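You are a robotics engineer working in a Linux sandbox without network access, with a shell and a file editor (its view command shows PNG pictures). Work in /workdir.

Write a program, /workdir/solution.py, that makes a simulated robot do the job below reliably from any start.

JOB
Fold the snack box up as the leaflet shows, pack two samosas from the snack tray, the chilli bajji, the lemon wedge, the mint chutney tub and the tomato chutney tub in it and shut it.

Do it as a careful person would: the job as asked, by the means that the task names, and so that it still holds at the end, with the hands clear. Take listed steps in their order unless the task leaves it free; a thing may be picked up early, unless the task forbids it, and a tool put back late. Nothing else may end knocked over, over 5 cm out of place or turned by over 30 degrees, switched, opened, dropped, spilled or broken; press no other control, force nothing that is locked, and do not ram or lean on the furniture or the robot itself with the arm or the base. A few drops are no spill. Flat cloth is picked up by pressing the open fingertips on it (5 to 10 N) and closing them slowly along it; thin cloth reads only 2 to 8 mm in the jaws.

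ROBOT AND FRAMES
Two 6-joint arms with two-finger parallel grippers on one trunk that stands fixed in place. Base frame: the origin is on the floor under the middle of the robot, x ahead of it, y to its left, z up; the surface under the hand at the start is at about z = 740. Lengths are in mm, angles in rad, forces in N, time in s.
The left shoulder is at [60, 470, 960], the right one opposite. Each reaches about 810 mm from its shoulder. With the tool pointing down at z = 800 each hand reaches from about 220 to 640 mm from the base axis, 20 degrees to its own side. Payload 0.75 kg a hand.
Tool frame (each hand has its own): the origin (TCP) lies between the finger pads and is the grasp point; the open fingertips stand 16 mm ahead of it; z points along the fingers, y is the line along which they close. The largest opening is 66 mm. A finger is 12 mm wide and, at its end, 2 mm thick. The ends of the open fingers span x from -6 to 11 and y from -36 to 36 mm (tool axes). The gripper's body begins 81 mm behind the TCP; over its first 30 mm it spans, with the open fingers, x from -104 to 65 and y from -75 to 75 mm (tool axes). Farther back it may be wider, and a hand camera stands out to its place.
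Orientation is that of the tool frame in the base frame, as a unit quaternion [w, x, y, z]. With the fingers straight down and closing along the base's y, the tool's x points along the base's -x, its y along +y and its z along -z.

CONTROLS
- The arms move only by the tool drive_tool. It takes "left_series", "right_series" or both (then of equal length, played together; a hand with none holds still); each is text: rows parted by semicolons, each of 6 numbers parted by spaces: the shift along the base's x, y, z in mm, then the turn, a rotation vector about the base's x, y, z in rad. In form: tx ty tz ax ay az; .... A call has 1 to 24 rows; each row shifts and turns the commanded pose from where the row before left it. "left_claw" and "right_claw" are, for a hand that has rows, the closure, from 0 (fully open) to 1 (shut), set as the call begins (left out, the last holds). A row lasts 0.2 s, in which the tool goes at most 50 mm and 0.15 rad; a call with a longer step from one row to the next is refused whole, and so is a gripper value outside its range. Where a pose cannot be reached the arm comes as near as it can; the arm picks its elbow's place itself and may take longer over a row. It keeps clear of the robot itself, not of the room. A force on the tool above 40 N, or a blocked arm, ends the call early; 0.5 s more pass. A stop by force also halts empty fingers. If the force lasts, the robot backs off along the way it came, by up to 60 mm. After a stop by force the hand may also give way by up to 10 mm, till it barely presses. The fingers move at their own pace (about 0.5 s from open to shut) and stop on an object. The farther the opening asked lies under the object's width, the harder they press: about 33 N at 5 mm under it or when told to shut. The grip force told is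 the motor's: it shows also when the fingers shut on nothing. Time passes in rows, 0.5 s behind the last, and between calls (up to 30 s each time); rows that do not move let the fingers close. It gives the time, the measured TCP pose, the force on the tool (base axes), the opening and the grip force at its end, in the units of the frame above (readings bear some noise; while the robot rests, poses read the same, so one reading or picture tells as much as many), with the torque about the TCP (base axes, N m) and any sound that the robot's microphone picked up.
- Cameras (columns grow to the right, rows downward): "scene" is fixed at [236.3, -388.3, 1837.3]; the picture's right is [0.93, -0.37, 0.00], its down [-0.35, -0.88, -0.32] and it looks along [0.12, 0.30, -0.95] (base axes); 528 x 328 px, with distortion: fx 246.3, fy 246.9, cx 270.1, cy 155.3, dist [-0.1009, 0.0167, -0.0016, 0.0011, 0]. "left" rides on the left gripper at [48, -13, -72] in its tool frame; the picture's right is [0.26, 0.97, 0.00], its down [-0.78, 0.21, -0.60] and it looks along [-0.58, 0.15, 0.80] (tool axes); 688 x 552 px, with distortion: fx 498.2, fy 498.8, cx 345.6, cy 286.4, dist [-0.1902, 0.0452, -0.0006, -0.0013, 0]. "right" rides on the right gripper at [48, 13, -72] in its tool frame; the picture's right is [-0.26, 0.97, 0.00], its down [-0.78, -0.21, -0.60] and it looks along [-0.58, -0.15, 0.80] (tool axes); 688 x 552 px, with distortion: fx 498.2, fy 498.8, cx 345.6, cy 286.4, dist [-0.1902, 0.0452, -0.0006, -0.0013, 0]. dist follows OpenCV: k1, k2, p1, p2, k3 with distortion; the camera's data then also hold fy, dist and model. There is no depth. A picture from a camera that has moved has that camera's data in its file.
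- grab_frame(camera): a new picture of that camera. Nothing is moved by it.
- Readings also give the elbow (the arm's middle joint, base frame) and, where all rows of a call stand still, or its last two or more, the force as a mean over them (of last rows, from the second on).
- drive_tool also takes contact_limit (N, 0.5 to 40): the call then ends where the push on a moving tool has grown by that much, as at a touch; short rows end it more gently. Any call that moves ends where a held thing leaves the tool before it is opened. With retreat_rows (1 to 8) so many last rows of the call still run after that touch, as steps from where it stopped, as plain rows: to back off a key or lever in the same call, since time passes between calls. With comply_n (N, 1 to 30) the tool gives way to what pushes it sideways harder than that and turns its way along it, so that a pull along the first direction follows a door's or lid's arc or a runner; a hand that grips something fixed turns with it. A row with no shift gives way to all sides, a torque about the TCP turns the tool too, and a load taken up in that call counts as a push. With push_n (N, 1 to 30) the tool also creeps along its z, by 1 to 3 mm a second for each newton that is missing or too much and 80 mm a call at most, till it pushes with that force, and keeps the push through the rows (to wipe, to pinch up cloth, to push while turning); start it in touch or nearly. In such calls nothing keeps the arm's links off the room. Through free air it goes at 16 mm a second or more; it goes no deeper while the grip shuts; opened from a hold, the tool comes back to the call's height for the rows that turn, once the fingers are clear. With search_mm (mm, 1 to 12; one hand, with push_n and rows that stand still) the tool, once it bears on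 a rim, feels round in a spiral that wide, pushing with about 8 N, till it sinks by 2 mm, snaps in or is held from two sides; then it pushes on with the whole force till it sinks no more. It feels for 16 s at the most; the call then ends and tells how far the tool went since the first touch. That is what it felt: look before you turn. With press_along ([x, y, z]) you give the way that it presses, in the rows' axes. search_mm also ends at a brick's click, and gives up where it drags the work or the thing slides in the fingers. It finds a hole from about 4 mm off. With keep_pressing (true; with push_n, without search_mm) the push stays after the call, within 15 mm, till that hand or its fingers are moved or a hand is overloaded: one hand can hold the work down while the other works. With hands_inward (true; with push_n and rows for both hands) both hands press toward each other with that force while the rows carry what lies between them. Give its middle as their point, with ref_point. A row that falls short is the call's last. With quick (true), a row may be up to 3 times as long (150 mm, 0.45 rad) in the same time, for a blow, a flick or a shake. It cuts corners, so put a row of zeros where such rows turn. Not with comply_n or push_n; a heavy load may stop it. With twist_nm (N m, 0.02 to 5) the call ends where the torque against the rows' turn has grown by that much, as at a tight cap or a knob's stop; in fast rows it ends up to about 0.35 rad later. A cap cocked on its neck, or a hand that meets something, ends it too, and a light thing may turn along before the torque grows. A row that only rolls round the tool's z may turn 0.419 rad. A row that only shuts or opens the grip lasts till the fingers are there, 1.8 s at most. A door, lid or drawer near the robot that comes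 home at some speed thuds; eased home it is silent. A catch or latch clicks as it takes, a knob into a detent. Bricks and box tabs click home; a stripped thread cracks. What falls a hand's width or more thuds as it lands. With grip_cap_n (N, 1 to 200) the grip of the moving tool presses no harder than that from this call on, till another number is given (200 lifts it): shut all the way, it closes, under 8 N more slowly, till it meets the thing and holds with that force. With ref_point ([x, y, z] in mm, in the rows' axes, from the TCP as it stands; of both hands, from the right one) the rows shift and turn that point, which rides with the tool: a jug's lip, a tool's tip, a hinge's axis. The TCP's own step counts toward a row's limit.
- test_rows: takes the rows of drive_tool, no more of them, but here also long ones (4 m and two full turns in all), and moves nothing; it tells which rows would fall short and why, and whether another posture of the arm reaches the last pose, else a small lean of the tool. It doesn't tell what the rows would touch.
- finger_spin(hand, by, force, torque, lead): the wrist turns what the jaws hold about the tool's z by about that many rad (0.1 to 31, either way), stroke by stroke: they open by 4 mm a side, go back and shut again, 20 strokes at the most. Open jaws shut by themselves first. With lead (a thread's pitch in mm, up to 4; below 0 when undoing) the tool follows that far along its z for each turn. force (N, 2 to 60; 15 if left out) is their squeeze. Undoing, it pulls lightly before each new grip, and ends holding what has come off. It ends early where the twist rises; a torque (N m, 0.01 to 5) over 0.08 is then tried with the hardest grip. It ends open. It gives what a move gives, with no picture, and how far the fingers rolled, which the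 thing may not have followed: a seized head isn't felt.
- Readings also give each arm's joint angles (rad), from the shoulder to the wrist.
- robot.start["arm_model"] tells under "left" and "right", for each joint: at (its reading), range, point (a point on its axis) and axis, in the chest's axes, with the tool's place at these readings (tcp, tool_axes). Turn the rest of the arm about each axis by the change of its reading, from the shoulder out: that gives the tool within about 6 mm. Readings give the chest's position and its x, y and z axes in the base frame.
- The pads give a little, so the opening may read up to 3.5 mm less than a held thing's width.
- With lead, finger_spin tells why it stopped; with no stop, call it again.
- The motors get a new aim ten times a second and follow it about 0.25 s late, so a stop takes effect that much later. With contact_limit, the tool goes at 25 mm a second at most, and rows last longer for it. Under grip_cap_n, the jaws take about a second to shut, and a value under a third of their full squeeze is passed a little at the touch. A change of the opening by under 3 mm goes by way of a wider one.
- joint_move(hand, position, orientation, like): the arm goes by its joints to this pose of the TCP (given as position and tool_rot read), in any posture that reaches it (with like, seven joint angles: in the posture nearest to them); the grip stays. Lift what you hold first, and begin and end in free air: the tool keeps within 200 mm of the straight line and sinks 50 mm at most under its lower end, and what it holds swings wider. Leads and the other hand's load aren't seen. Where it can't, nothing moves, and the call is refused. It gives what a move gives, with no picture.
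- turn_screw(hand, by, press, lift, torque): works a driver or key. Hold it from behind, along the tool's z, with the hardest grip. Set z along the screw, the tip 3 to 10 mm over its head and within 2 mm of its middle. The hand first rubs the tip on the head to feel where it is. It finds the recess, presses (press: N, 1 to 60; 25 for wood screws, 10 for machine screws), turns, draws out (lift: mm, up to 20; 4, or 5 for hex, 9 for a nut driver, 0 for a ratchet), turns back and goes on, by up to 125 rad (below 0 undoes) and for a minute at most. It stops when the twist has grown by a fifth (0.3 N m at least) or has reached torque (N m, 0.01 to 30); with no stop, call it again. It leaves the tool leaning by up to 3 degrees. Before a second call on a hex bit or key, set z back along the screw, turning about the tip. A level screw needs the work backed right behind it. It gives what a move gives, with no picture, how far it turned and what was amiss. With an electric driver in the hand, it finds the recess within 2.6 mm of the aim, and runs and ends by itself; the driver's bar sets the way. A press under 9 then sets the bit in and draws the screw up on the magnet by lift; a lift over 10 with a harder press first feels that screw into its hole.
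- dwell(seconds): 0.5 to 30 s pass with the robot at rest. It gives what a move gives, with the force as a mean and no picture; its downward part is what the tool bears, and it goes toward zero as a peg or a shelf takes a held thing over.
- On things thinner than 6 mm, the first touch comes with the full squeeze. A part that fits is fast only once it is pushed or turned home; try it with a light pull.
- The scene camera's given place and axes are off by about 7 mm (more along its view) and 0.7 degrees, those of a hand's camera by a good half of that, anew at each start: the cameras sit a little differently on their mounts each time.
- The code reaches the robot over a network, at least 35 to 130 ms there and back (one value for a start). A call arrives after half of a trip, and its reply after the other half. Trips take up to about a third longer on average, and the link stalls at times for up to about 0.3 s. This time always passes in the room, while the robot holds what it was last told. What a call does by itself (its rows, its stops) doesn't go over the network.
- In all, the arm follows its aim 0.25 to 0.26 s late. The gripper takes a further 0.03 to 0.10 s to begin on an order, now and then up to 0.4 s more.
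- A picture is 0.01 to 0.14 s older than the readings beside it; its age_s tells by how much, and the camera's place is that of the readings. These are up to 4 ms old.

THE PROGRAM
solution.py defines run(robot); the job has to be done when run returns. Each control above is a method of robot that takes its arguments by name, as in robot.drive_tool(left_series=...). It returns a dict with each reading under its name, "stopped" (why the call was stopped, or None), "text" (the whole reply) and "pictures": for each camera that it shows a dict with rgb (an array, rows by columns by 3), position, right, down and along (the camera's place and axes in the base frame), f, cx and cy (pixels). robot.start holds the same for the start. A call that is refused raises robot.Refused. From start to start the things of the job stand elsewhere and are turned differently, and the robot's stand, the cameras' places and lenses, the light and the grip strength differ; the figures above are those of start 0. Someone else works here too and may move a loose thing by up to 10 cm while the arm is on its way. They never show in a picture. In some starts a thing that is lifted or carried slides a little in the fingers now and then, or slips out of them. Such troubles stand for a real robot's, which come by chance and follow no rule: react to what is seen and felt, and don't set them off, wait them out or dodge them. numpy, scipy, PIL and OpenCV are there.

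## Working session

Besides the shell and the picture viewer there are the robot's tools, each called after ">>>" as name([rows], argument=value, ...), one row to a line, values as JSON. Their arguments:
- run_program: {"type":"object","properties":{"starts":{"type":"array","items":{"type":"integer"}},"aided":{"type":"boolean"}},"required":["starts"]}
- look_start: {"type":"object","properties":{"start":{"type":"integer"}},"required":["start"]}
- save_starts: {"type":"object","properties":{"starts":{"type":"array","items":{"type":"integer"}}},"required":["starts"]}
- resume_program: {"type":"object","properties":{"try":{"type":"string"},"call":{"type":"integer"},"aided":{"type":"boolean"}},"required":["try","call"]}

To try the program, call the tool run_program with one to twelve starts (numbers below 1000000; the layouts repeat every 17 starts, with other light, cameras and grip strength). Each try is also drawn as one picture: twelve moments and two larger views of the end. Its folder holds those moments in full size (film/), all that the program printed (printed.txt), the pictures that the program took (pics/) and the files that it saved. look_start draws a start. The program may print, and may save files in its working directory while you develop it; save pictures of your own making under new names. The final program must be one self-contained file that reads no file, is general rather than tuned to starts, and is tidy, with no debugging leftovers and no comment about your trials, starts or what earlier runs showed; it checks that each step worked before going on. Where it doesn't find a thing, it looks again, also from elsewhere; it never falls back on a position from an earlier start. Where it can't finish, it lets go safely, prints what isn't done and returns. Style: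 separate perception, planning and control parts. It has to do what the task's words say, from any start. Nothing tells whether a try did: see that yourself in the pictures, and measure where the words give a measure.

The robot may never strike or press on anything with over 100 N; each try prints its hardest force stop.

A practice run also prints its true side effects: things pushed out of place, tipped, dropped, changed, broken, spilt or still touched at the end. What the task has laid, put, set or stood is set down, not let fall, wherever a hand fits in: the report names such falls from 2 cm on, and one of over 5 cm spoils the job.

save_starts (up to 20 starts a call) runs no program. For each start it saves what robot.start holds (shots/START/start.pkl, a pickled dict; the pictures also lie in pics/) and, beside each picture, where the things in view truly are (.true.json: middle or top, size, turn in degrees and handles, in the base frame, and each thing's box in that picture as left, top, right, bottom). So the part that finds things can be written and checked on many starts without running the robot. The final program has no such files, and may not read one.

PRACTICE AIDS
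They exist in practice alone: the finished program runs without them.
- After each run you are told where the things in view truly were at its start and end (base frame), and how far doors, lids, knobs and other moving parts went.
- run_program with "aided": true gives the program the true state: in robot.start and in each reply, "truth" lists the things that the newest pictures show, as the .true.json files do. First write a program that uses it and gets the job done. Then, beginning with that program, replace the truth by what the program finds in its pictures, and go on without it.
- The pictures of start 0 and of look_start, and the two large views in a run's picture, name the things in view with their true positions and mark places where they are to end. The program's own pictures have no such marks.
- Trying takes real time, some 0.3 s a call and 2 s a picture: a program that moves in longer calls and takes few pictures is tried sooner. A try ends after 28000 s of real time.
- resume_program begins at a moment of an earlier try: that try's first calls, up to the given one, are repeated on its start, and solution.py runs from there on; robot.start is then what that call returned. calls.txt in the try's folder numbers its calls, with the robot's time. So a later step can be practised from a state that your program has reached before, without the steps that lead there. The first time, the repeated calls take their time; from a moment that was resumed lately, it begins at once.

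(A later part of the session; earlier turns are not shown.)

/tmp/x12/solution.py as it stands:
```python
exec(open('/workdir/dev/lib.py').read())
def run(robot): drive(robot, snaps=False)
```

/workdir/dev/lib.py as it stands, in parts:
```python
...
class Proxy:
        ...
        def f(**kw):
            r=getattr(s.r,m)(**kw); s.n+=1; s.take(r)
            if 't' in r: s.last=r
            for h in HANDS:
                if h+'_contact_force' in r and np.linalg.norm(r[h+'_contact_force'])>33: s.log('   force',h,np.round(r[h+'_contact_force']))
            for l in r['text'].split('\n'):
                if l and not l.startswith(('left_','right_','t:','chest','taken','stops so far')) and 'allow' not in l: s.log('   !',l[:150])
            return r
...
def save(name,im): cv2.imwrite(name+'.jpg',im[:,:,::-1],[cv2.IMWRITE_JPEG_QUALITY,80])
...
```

View /workdir/v/a.png

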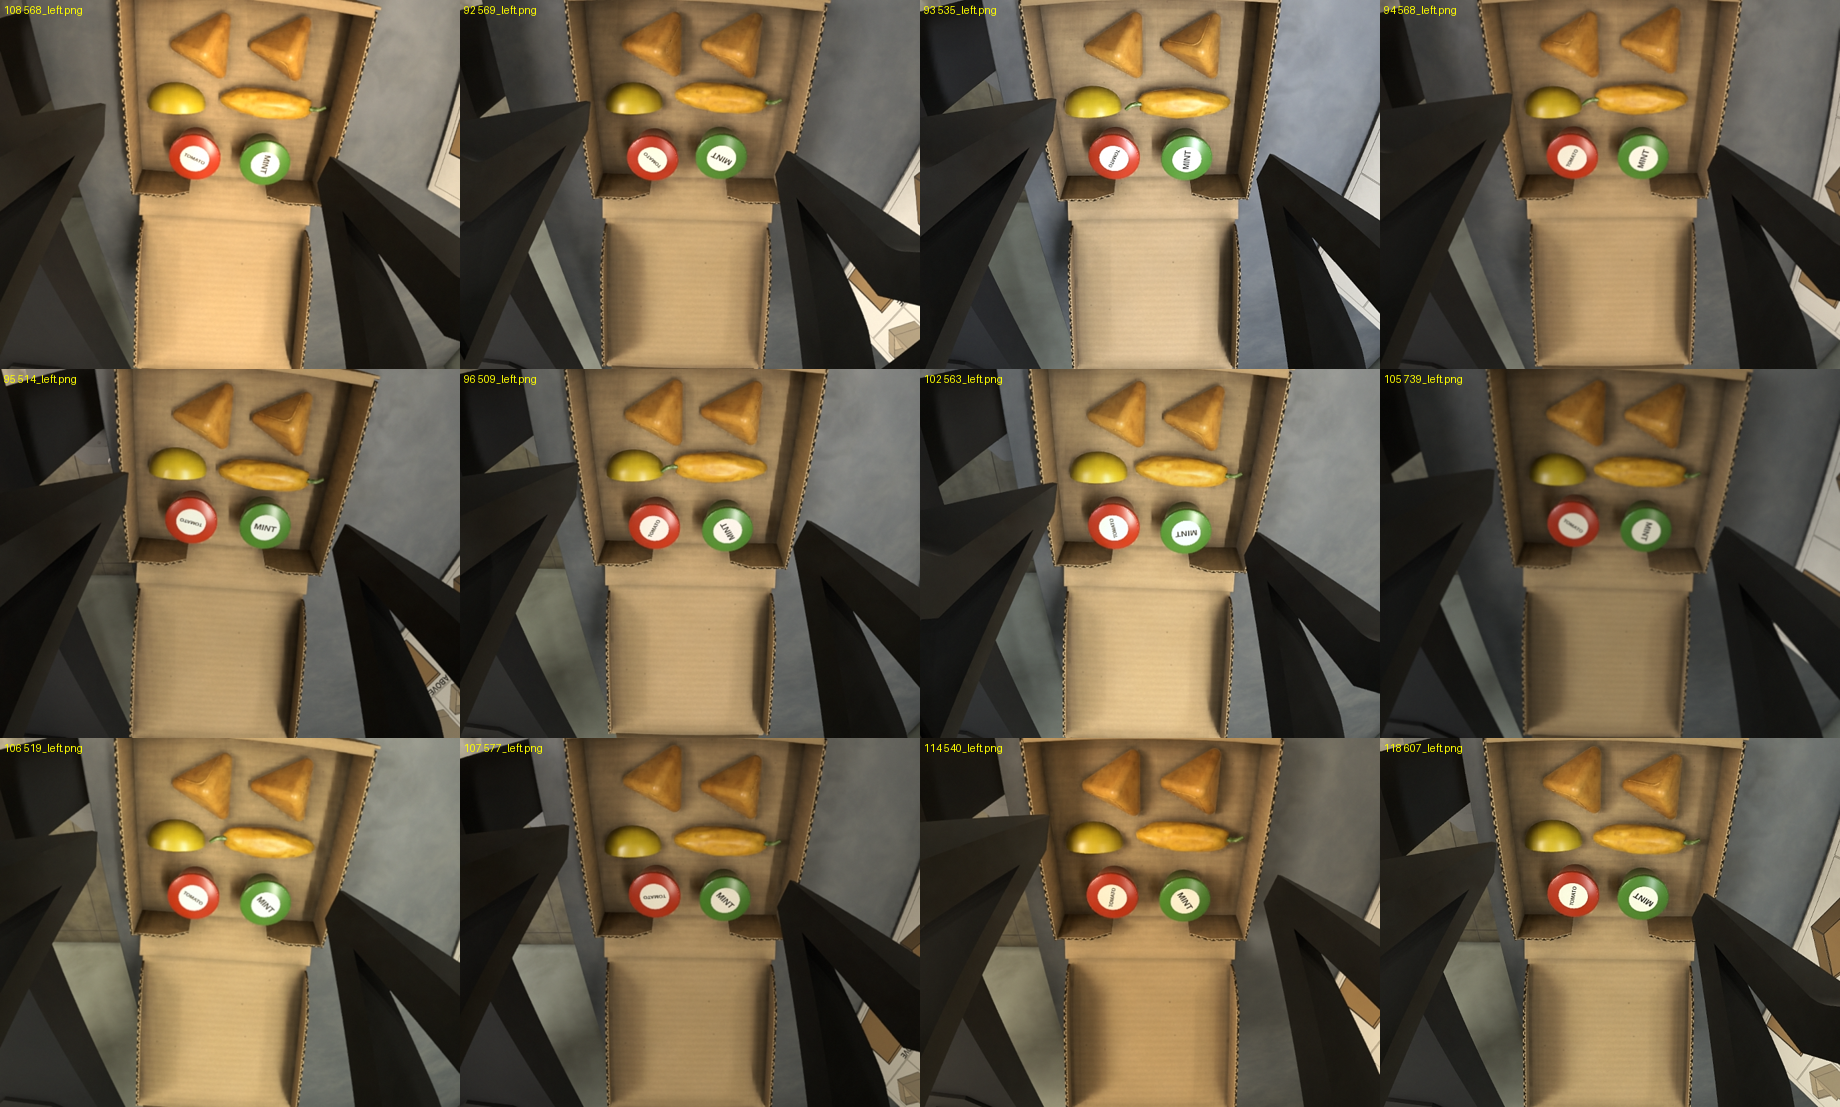

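View /workdir/v/b.png

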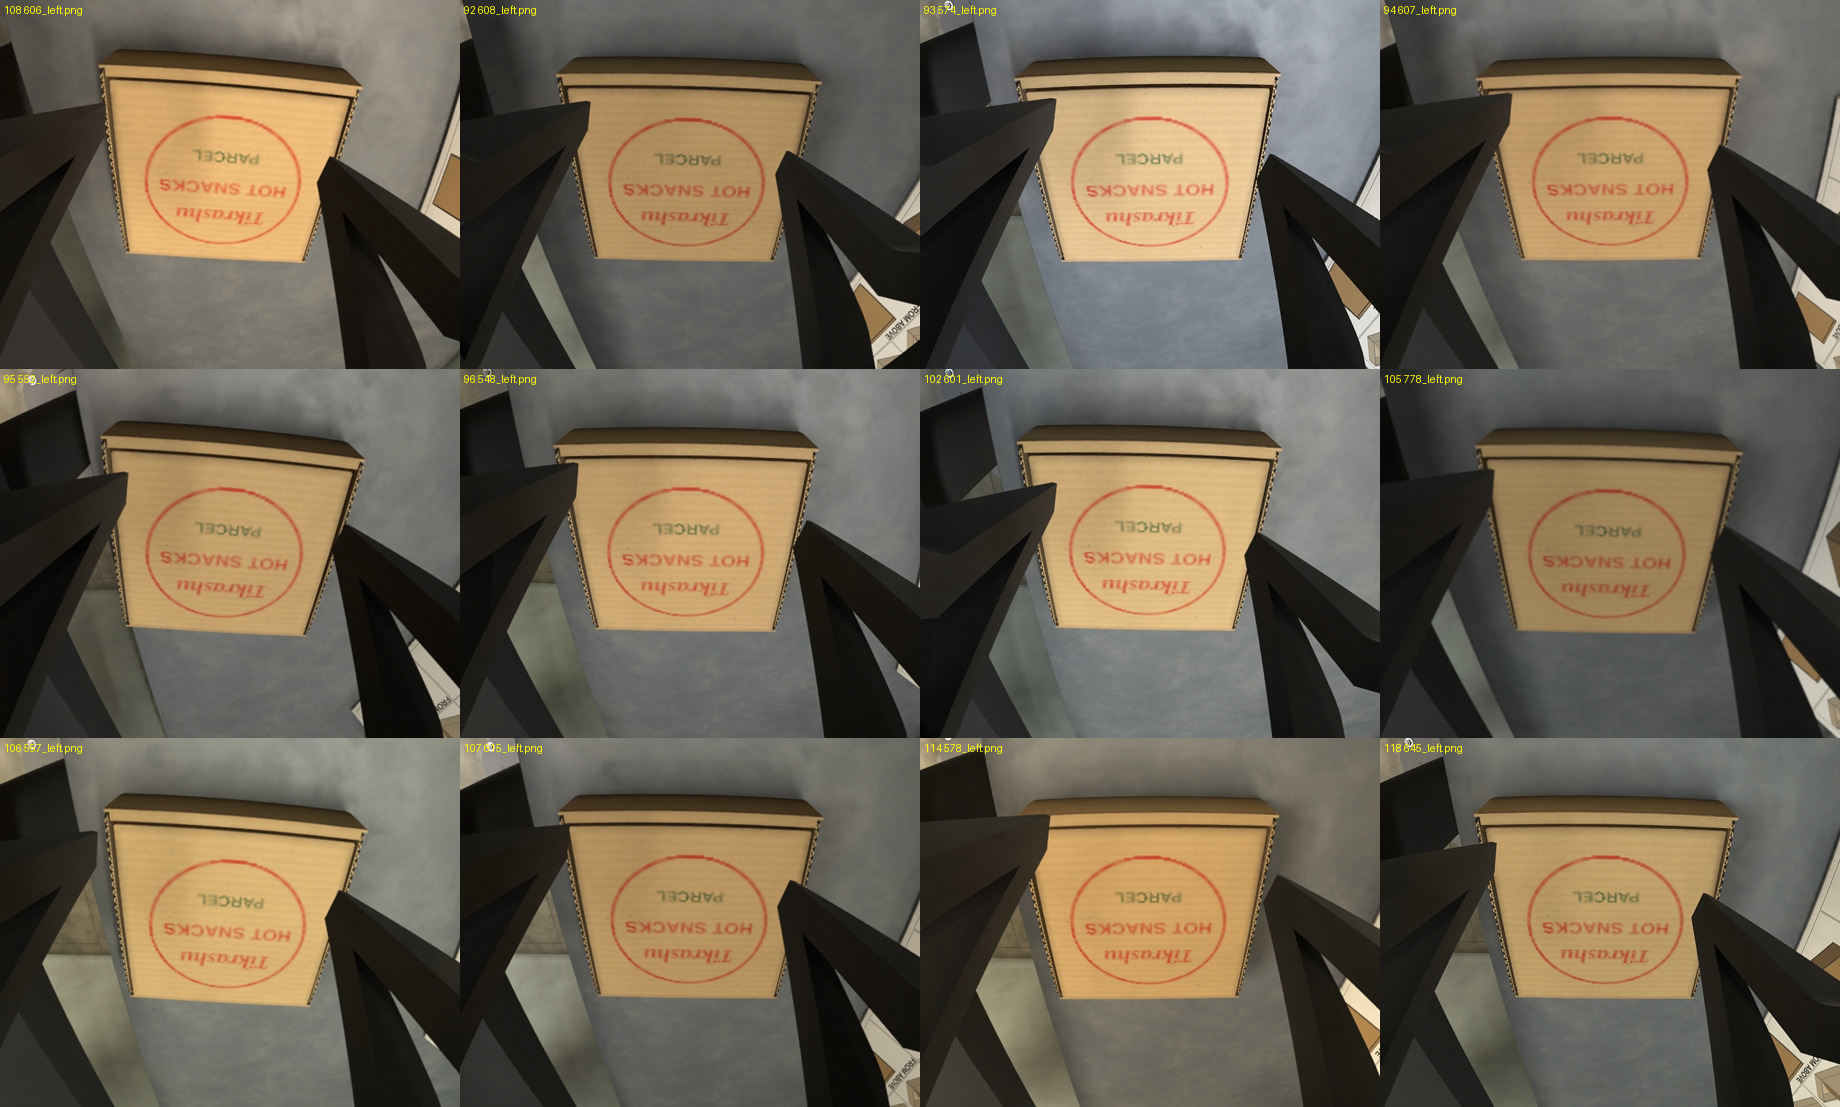

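>>> run_program(starts=[103,104,115,116,117])

```text
start 103: the program ran to its end; ended at 1270 s after 542 calls; force stops 0; side effects: none; picture: runs/078_start103/film.png
truly, at the start (base frame, mm): snack box middle [469.0, 71.0, 741.0], turned -179.0 degrees; samosa middle [437.0, 501.0, 762.0], turned 178.0 degrees; snack box inside top [469.0, 70.0, 743.0], turned -179.0 degrees; samosa middle [504.0, 510.0, 762.0], turned 118.0 degrees; chilli bajji middle [371.0, 423.0, 756.0], turned -152.0 degrees; lemon wedge middle [340.0, 472.0, 755.0], turned -142.0 degrees; mint chutney tub middle [467.0, -361.0, 755.0], turned 55.0 degrees; tomato chutney tub middle [414.0, -472.0, 755.0], turned 47.0 degrees; snack tray middle [415.0, 479.0, 746.0], turned 118.0 degrees; snack box inner wall middle [465.0, 246.0, 741.0], turned to 0.0 degrees (shut 90.0, open 0.0); snack box wall top middle [465.0, 220.0, 741.0], turned to -0.0 degrees (shut 90.0, open 0.0); snack box right front ear middle [345.0, 191.0, 741.0], turned to -0.0 degrees (shut 90.0, open 0.0); snack box front wall middle [466.0, 192.0, 741.0], turned to -0.0 degrees (shut 90.0, open 0.0); snack box left front ear middle [586.0, 197.0, 741.0], turned to -0.0 degrees (shut 90.0, open 0.0); snack box right side middle [348.0, 69.0, 741.0], turned to 0.0 degrees (shut 90.0, open 0.0)
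truly, at the end (base frame, mm): snack tray middle [416.0, 481.0, 746.0], turned 118.0 degrees; snack box wall top middle [416.0, 127.0, 790.0], turned to 89.7 degrees (shut 90.0, open 0.0); snack box front wall middle [416.0, 131.0, 766.0], turned to 89.4 degrees (shut 90.0, open 0.0); snack box inner wall middle [415.0, 124.0, 766.0], turned to 89.5 degrees (shut 90.0, open 0.0); snack box lid flap middle [415.0, 119.0, 765.0], turned to 85.8 degrees (shut 90.0, open 0.0); snack box back wall middle [405.0, -63.0, 766.0], turned to 87.5 degrees (shut 90.0, open 0.0); snack box right side middle [314.0, 39.0, 766.0], turned to 89.4 degrees (shut 90.0, open 0.0); snack box right lid wing middle [320.0, 35.0, 768.0], turned to 96.0 degrees (shut 90.0, open 0.0); snack box lid middle [410.0, 27.0, 787.0], turned to 93.9 degrees (shut 90.0, open 0.0)
truly, parts that move: snack box inner wall turns from 90 (shut) to 0 (open) degrees: 0 at the start, 0 to 109.9 on the way, 89.5 at the end; snack box wall top turns from 90 (shut) to 0 (open) degrees: -0 at the start, -0.1 to 96.6 on the way, 89.7 at the end; snack box right front ear turns from 90 (shut) to 0 (open) degrees: -0 at the start, -5 to 149.2 on the way, 89.6 at the end; snack box front wall turns from 90 (shut) to 0 (open) degrees: -0 at the start, -0 to 90.6 on the way, 89.4 at the end; snack box left front ear turns from 90 (shut) to 0 (open) degrees: -0 at the start, -9.1 to 148.3 on the way, 89.6 at the end; snack box right side turns from 90 (shut) to 0 (open) degrees: 0 at the start, 0 to 142 on the way, 89.4 at the end; snack box lid flap turns from 90 (shut) to 0 (open) degrees: 0 at the start, -26.6 to 104.7 on the way, 85.8 at the end; snack box right lid wing turns from 90 (shut) to 0 (open) degrees: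 0 at the start, 0 to 165.7 on the way, 96 at the end
The box is folded, packed and shut.

start 104: the program ran to its end; ended at 1263 s after 527 calls; force stops 0; side effects: none; picture: runs/078_start104/film.png
truly, at the start (base frame, mm): snack box middle [424.0, -28.0, 741.0], turned 170.0 degrees; samosa middle [589.0, 349.0, 762.0], turned -73.0 degrees; snack box inside top [423.0, -29.0, 743.0], turned 170.0 degrees; samosa middle [558.0, 410.0, 762.0], turned -133.0 degrees; chilli bajji middle [684.0, 313.0, 756.0], turned -43.0 degrees; lemon wedge middle [648.0, 268.0, 755.0], turned -33.0 degrees; mint chutney tub middle [380.0, -489.0, 755.0], turned -46.0 degrees; tomato chutney tub middle [504.0, -466.0, 755.0], turned -18.0 degrees; snack box inner wall middle [454.0, 145.0, 741.0], turned to 0.0 degrees (shut 90.0, open 0.0); snack box wall top middle [449.0, 118.0, 741.0], turned to -0.0 degrees (shut 90.0, open 0.0); snack box right front ear middle [326.0, 114.0, 741.0], turned to -0.0 degrees (shut 90.0, open 0.0); snack box right back ear middle [284.0, -125.0, 741.0], turned to 0.0 degrees (shut 90.0, open 0.0); snack box front wall middle [445.0, 91.0, 741.0], turned to -0.0 degrees (shut 90.0, open 0.0); snack box back wall middle [403.0, -147.0, 741.0], turned to -0.0 degrees (shut 90.0, open 0.0); snack box right side middle [305.0, -7.0, 741.0], turned to 0.0 degrees (shut 90.0, open 0.0); snack box right lid wing middle [273.0, -244.0, 741.0], turned to 0.0 degrees (shut 90.0, open 0.0)
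truly, at the end (base frame, mm): snack box middle [387.0, 16.0, 741.0], turned 178.0 degrees; snack box inside top [387.0, 15.0, 743.0], turned 178.0 degrees; snack box wall top middle [390.0, 110.0, 790.0], turned to 90.3 degrees (shut 90.0, open 0.0); snack box front wall middle [390.0, 113.0, 766.0], turned to 89.4 degrees (shut 90.0, open 0.0); snack box inner wall middle [390.0, 106.0, 766.0], turned to 88.9 degrees (shut 90.0, open 0.0); snack box lid flap middle [390.0, 101.0, 764.0], turned to 85.5 degrees (shut 90.0, open 0.0); snack tray middle [615.0, 336.0, 746.0], turned -132.0 degrees; snack box back wall middle [383.0, -81.0, 766.0], turned to 87.5 degrees (shut 90.0, open 0.0)
truly, parts that move: snack box inner wall turns from 90 (shut) to 0 (open) degrees: 0 at the start, 0 to 104.9 on the way, 88.9 at the end; snack box wall top turns from 90 (shut) to 0 (open) degrees: -0 at the start, -0.1 to 97.5 on the way, 90.3 at the end; snack box right front ear turns from 90 (shut) to 0 (open) degrees: -0 at the start, -8.4 to 149.2 on the way, 89.6 at the end; snack box right back ear turns from 90 (shut) to 0 (open) degrees: 0 at the start, -19.9 to 150.2 on the way, 89.4 at the end; snack box front wall turns from 90 (shut) to 0 (open) degrees: -0 at the start, -0 to 90.6 on the way, 89.4 at the end; snack box back wall turns from 90 (shut) to 0 (open) degrees: -0 at the start, -1.9 to 90.5 on the way, 87.5 at the end; snack box right side turns from 90 (shut) to 0 (open) degrees: 0 at the start, 0 to 143.3 on the way, 89.2 at the end; snack box right lid wing turns from 90 (shut) to 0 (open) degrees: 0 at the start, 0 to 166.9 on the way, 97.1 at the end
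The box is folded, packed and shut.

start 115: the program ran to its end; ended at 1228 s after 527 calls; force stops 0; side effects: none; picture: runs/078_start115/film.png
truly, at the start (base frame, mm): snack box middle [438.0, -32.0, 741.0], turned 169.0 degrees; samosa middle [488.0, 349.0, 762.0], turned 163.0 degrees; snack box inside top [437.0, -34.0, 743.0], turned 169.0 degrees; samosa middle [555.0, 342.0, 762.0], turned 103.0 degrees; chilli bajji middle [405.0, 290.0, 756.0], turned -167.0 degrees; lemon wedge middle [387.0, 345.0, 755.0], turned -157.0 degrees; mint chutney tub middle [566.0, -440.0, 755.0], turned -9.0 degrees; tomato chutney tub middle [422.0, -486.0, 755.0], turned 140.0 degrees; snack box right back ear middle [297.0, -128.0, 741.0], turned to 0.0 degrees (shut 90.0, open 0.0); snack box right side middle [319.0, -10.0, 741.0], turned to 0.0 degrees (shut 90.0, open 0.0); snack box back wall middle [415.0, -151.0, 741.0], turned to -0.0 degrees (shut 90.0, open 0.0); snack box right lid wing middle [283.0, -247.0, 741.0], turned to 0.0 degrees (shut 90.0, open 0.0); snack box right front ear middle [343.0, 111.0, 741.0], turned to -0.0 degrees (shut 90.0, open 0.0); snack box lid middle [393.0, -264.0, 741.0], turned to 0.0 degrees (shut 90.0, open 0.0); snack box left back ear middle [533.0, -173.0, 741.0], turned to 0.0 degrees (shut 90.0, open 0.0); snack box front wall middle [461.0, 86.0, 741.0], turned to -0.0 degrees (shut 90.0, open 0.0)
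truly, at the end (base frame, mm): snack box inside top [399.0, -4.0, 743.0], turned 178.0 degrees; snack tray middle [465.0, 333.0, 746.0], turned 105.0 degrees; snack box wall top middle [402.0, 91.0, 790.0], turned to 90.3 degrees (shut 90.0, open 0.0); snack box back wall middle [396.0, -100.0, 766.0], turned to 87.5 degrees (shut 90.0, open 0.0); snack box front wall middle [402.0, 94.0, 766.0], turned to 89.4 degrees (shut 90.0, open 0.0); snack box inner wall middle [401.0, 87.0, 766.0], turned to 88.8 degrees (shut 90.0, open 0.0); snack box lid flap middle [401.0, 83.0, 764.0], turned to 85.3 degrees (shut 90.0, open 0.0)
truly, parts that move: snack box right back ear turns from 90 (shut) to 0 (open) degrees: 0 at the start, -8.8 to 149.6 on the way, 89.4 at the end; snack box right side turns from 90 (shut) to 0 (open) degrees: 0 at the start, 0 to 138.8 on the way, 89.2 at the end; snack box back wall turns from 90 (shut) to 0 (open) degrees: -0 at the start, -1.3 to 90.5 on the way, 87.5 at the end; snack box right lid wing turns from 90 (shut) to 0 (open) degrees: 0 at the start, 0 to 166.1 on the way, 96.4 at the end; snack box right front ear turns from 90 (shut) to 0 (open) degrees: -0 at the start, -0.9 to 149.7 on the way, 89.6 at the end; snack box lid turns from 90 (shut) to 0 (open) degrees: 0 at the start, -1 to 94.4 on the way, 94.4 at the end; snack box left back ear turns from 90 (shut) to 0 (open) degrees: 0 at the start, -8.9 to 148.5 on the way, 89.5 at the end; snack box front wall turns from 90 (shut) to 0 (open) degrees: -0 at the start, -0 to 90.6 on the way, 89.4 at the end
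The box is folded, packed and shut.

start 116: the program ran to its end; ended at 1264 s after 527 calls; force stops 0; side effects: none; picture: runs/078_start116/film.png
truly, at the start (base frame, mm): snack box middle [448.0, -47.0, 741.0], turned 173.0 degrees; samosa middle [583.0, 335.0, 762.0], turned 161.0 degrees; snack box inside top [448.0, -49.0, 743.0], turned 173.0 degrees; samosa middle [650.0, 324.0, 762.0], turned 101.0 degrees; chilli bajji middle [498.0, 280.0, 756.0], turned -169.0 degrees; lemon wedge middle [483.0, 336.0, 755.0], turned -159.0 degrees; mint chutney tub middle [395.0, -500.0, 755.0], turned -27.0 degrees; tomato chutney tub middle [587.0, -502.0, 755.0], turned -36.0 degrees; snack box right back ear middle [313.0, -151.0, 741.0], turned to 0.0 degrees (shut 90.0, open 0.0); snack box right side middle [328.0, -32.0, 741.0], turned to 0.0 degrees (shut 90.0, open 0.0); snack box back wall middle [433.0, -167.0, 741.0], turned to -0.0 degrees (shut 90.0, open 0.0); snack box right lid wing middle [307.0, -270.0, 741.0], turned to 0.0 degrees (shut 90.0, open 0.0); snack box right front ear middle [344.0, 90.0, 741.0], turned to -0.0 degrees (shut 90.0, open 0.0); snack box lid middle [418.0, -282.0, 741.0], turned to 0.0 degrees (shut 90.0, open 0.0); snack box front wall middle [464.0, 73.0, 741.0], turned to -0.0 degrees (shut 90.0, open 0.0); snack box left back ear middle [552.0, -182.0, 741.0], turned to 0.0 degrees (shut 90.0, open 0.0)
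truly, at the end (base frame, mm): snack box inside top [388.0, 2.0, 743.0], turned 178.0 degrees; snack tray middle [559.0, 318.0, 746.0], turned 102.0 degrees; snack box wall top middle [391.0, 97.0, 790.0], turned to 90.4 degrees (shut 90.0, open 0.0); snack box front wall middle [391.0, 100.0, 766.0], turned to 89.4 degrees (shut 90.0, open 0.0); snack box inner wall middle [390.0, 93.0, 766.0], turned to 88.7 degrees (shut 90.0, open 0.0); snack box back wall middle [385.0, -94.0, 766.0], turned to 87.5 degrees (shut 90.0, open 0.0); snack box lid flap middle [390.0, 89.0, 764.0], turned to 85.3 degrees (shut 90.0, open 0.0)
truly, parts that move: snack box right back ear turns from 90 (shut) to 0 (open) degrees: 0 at the start, -16.1 to 150.3 on the way, 89.4 at the end; snack box right side turns from 90 (shut) to 0 (open) degrees: 0 at the start, 0 to 141.9 on the way, 89.2 at the end; snack box back wall turns from 90 (shut) to 0 (open) degrees: -0 at the start, -2 to 90.1 on the way, 87.5 at the end; snack box right lid wing turns from 90 (shut) to 0 (open) degrees: 0 at the start, 0 to 166.6 on the way, 96.9 at the end; snack box right front ear turns from 90 (shut) to 0 (open) degrees: -0 at the start, -3.7 to 149.1 on the way, 89.6 at the end; snack box lid turns from 90 (shut) to 0 (open) degrees: 0 at the start, -1 to 94.4 on the way, 94.4 at the end; snack box front wall turns from 90 (shut) to 0 (open) degrees: -0 at the start, -0 to 90.5 on the way, 89.4 at the end; snack box left back ear turns from 90 (shut) to 0 (open) degrees: 0 at the start, -9.7 to 146.7 on the way, 89.5 at the end
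The box is folded, packed and shut.

start 117: the program ran to its end; ended at 1186 s after 510 calls; force stops 0; side effects: none; picture: runs/078_start117/film.png
truly, at the start (base frame, mm): snack box middle [457.0, 21.0, 741.0], turned 180.0 degrees; samosa middle [492.0, 417.0, 762.0], turned 162.0 degrees; snack box inside top [457.0, 19.0, 743.0], turned 180.0 degrees; samosa middle [559.0, 407.0, 762.0], turned 102.0 degrees; chilli bajji middle [408.0, 360.0, 756.0], turned -168.0 degrees; lemon wedge middle [392.0, 415.0, 755.0], turned -158.0 degrees; mint chutney tub middle [353.0, -388.0, 755.0], turned 40.0 degrees; tomato chutney tub middle [548.0, -442.0, 755.0], turned -22.0 degrees; snack box right back ear middle [335.0, -98.0, 741.0], turned to 0.0 degrees (shut 90.0, open 0.0); snack box right side middle [336.0, 22.0, 741.0], turned to 0.0 degrees (shut 90.0, open 0.0); snack box back wall middle [456.0, -100.0, 741.0], turned to -0.0 degrees (shut 90.0, open 0.0); snack tray middle [466.0, 402.0, 746.0], turned 102.0 degrees; snack box right lid wing middle [344.0, -218.0, 741.0], turned to 0.0 degrees (shut 90.0, open 0.0); snack box inner wall middle [458.0, 196.0, 741.0], turned to 0.0 degrees (shut 90.0, open 0.0); snack box lid middle [455.0, -215.0, 741.0], turned to 0.0 degrees (shut 90.0, open 0.0); snack box wall top middle [458.0, 169.0, 741.0], turned to -0.0 degrees (shut 90.0, open 0.0)
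truly, at the end (base frame, mm): snack box middle [394.0, 18.0, 741.0], turned 179.0 degrees; snack box inside top [394.0, 16.0, 743.0], turned 179.0 degrees; snack tray middle [468.0, 404.0, 746.0], turned 103.0 degrees; snack box wall top middle [396.0, 111.0, 789.0], turned to 91.3 degrees (shut 90.0, open 0.0); snack box front wall middle [396.0, 115.0, 766.0], turned to 89.4 degrees (shut 90.0, open 0.0); snack box inner wall middle [396.0, 108.0, 766.0], turned to 87.8 degrees (shut 90.0, open 0.0); snack box lid flap middle [396.0, 103.0, 764.0], turned to 85.5 degrees (shut 90.0, open 0.0); snack box back wall middle [391.0, -80.0, 766.0], turned to 87.5 degrees (shut 90.0, open 0.0); snack box right side middle [297.0, 20.0, 766.0], turned to 89.5 degrees (shut 90.0, open 0.0)
truly, parts that move: snack box right back ear turns from 90 (shut) to 0 (open) degrees: 0 at the start, -16 to 149.8 on the way, 89.4 at the end; snack box right side turns from 90 (shut) to 0 (open) degrees: 0 at the start, 0 to 141.9 on the way, 89.5 at the end; snack box back wall turns from 90 (shut) to 0 (open) degrees: -0 at the start, -1.4 to 90.5 on the way, 87.5 at the end; snack box right lid wing turns from 90 (shut) to 0 (open) degrees: 0 at the start, 0 to 169.2 on the way, 100 at the end; snack box inner wall turns from 90 (shut) to 0 (open) degrees: 0 at the start, 0 to 101.7 on the way, 87.8 at the end; snack box lid turns from 90 (shut) to 0 (open) degrees: 0 at the start, -1 to 94.2 on the way, 94.2 at the end; snack box wall top turns from 90 (shut) to 0 (open) degrees: -0 at the start, -0.1 to 98.1 on the way, 91.3 at the end; snack box lid flap turns from 90 (shut) to 0 (open) degrees: 0 at the start, -26.9 to 100.7 on the way, 85.5 at the end
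The box is folded, packed and shut.
```

```bash
cd /workdir; python - <<'E'
from PIL import Image, ImageDraw
import glob
S=[103,104,115,116,117]
W=Image.new('RGB',(5*380,2*305))
for r,idx in enumerate((-3,-1)):
    for i,s in enumerate(S):
        fs=sorted(glob.glob('runs/078_start%d/pics/*.png'%s),key=lambda f:int(f.split('/')[-1].split('_')[0]))
        im=Image.open(fs[idx]).convert('RGB').resize((380,305)); ImageDraw.Draw(im).text((4,4),str(s),fill=(255,255,0))
        W.paste(im,(i*380,r*305))
W.save('v/a.png')
E
for s in 103 104 115 116 117; do cmp solution.py runs/078_start$s/solution.py; echo $s scenes: $(ls runs/078_start$s/pics | grep scene.png | tr '\n' ' ') jm $(grep -c joint_move runs/078_start$s/calls.txt); done; cmp solution.py dev/final_v2.py && echo final; grep -c "open(\|truth\|trace" solution.py
```

```text
103 scenes: 000_scene.png 002_scene.png 044_scene.png jm 22
104 scenes: 000_scene.png 002_scene.png 046_scene.png 264_scene.png jm 12
115 scenes: 000_scene.png 002_scene.png 045_scene.png jm 16
116 scenes: 000_scene.png 002_scene.png 056_scene.png jm 8
117 scenes: 000_scene.png 002_scene.png 043_scene.png jm 12
final
0
```

View /workdir/v/a.png

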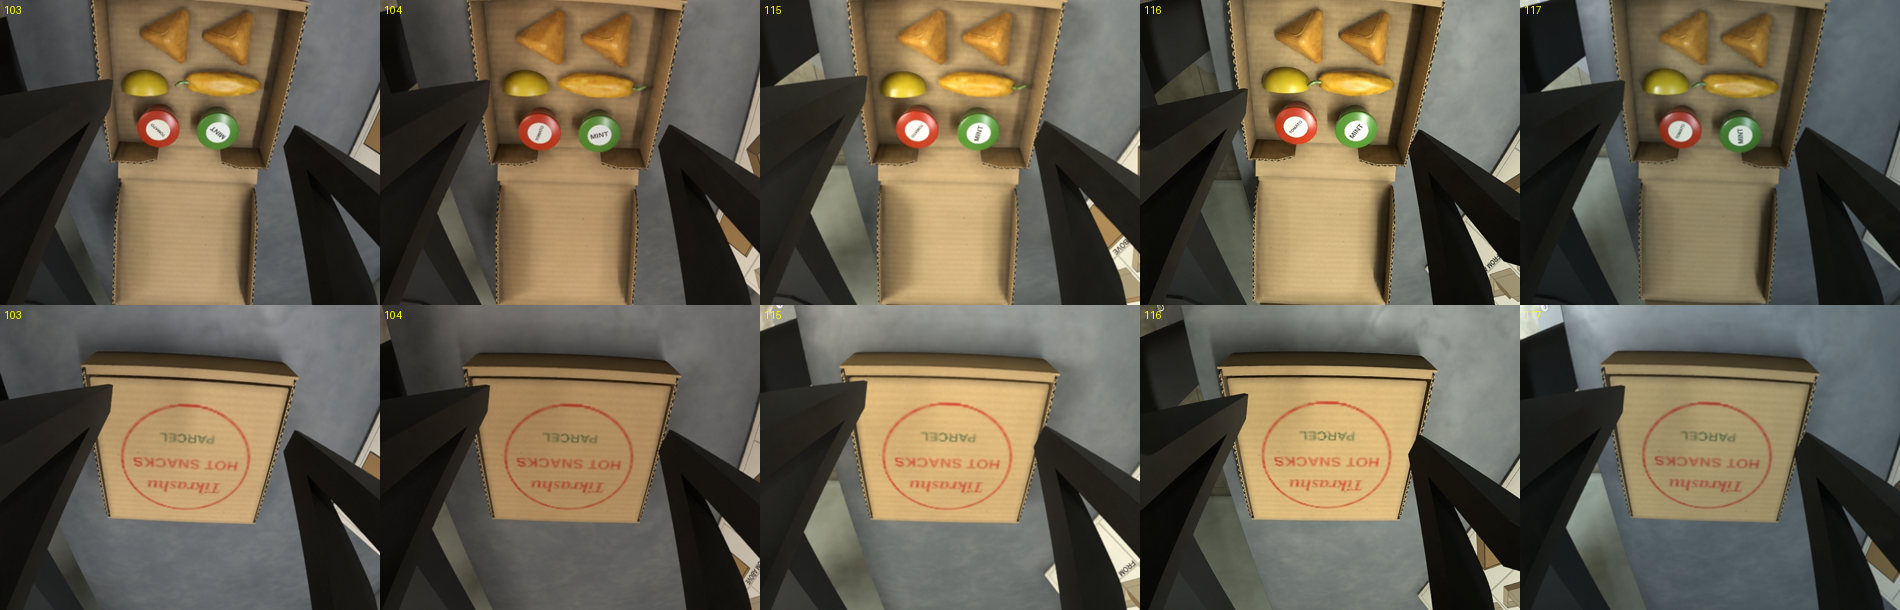

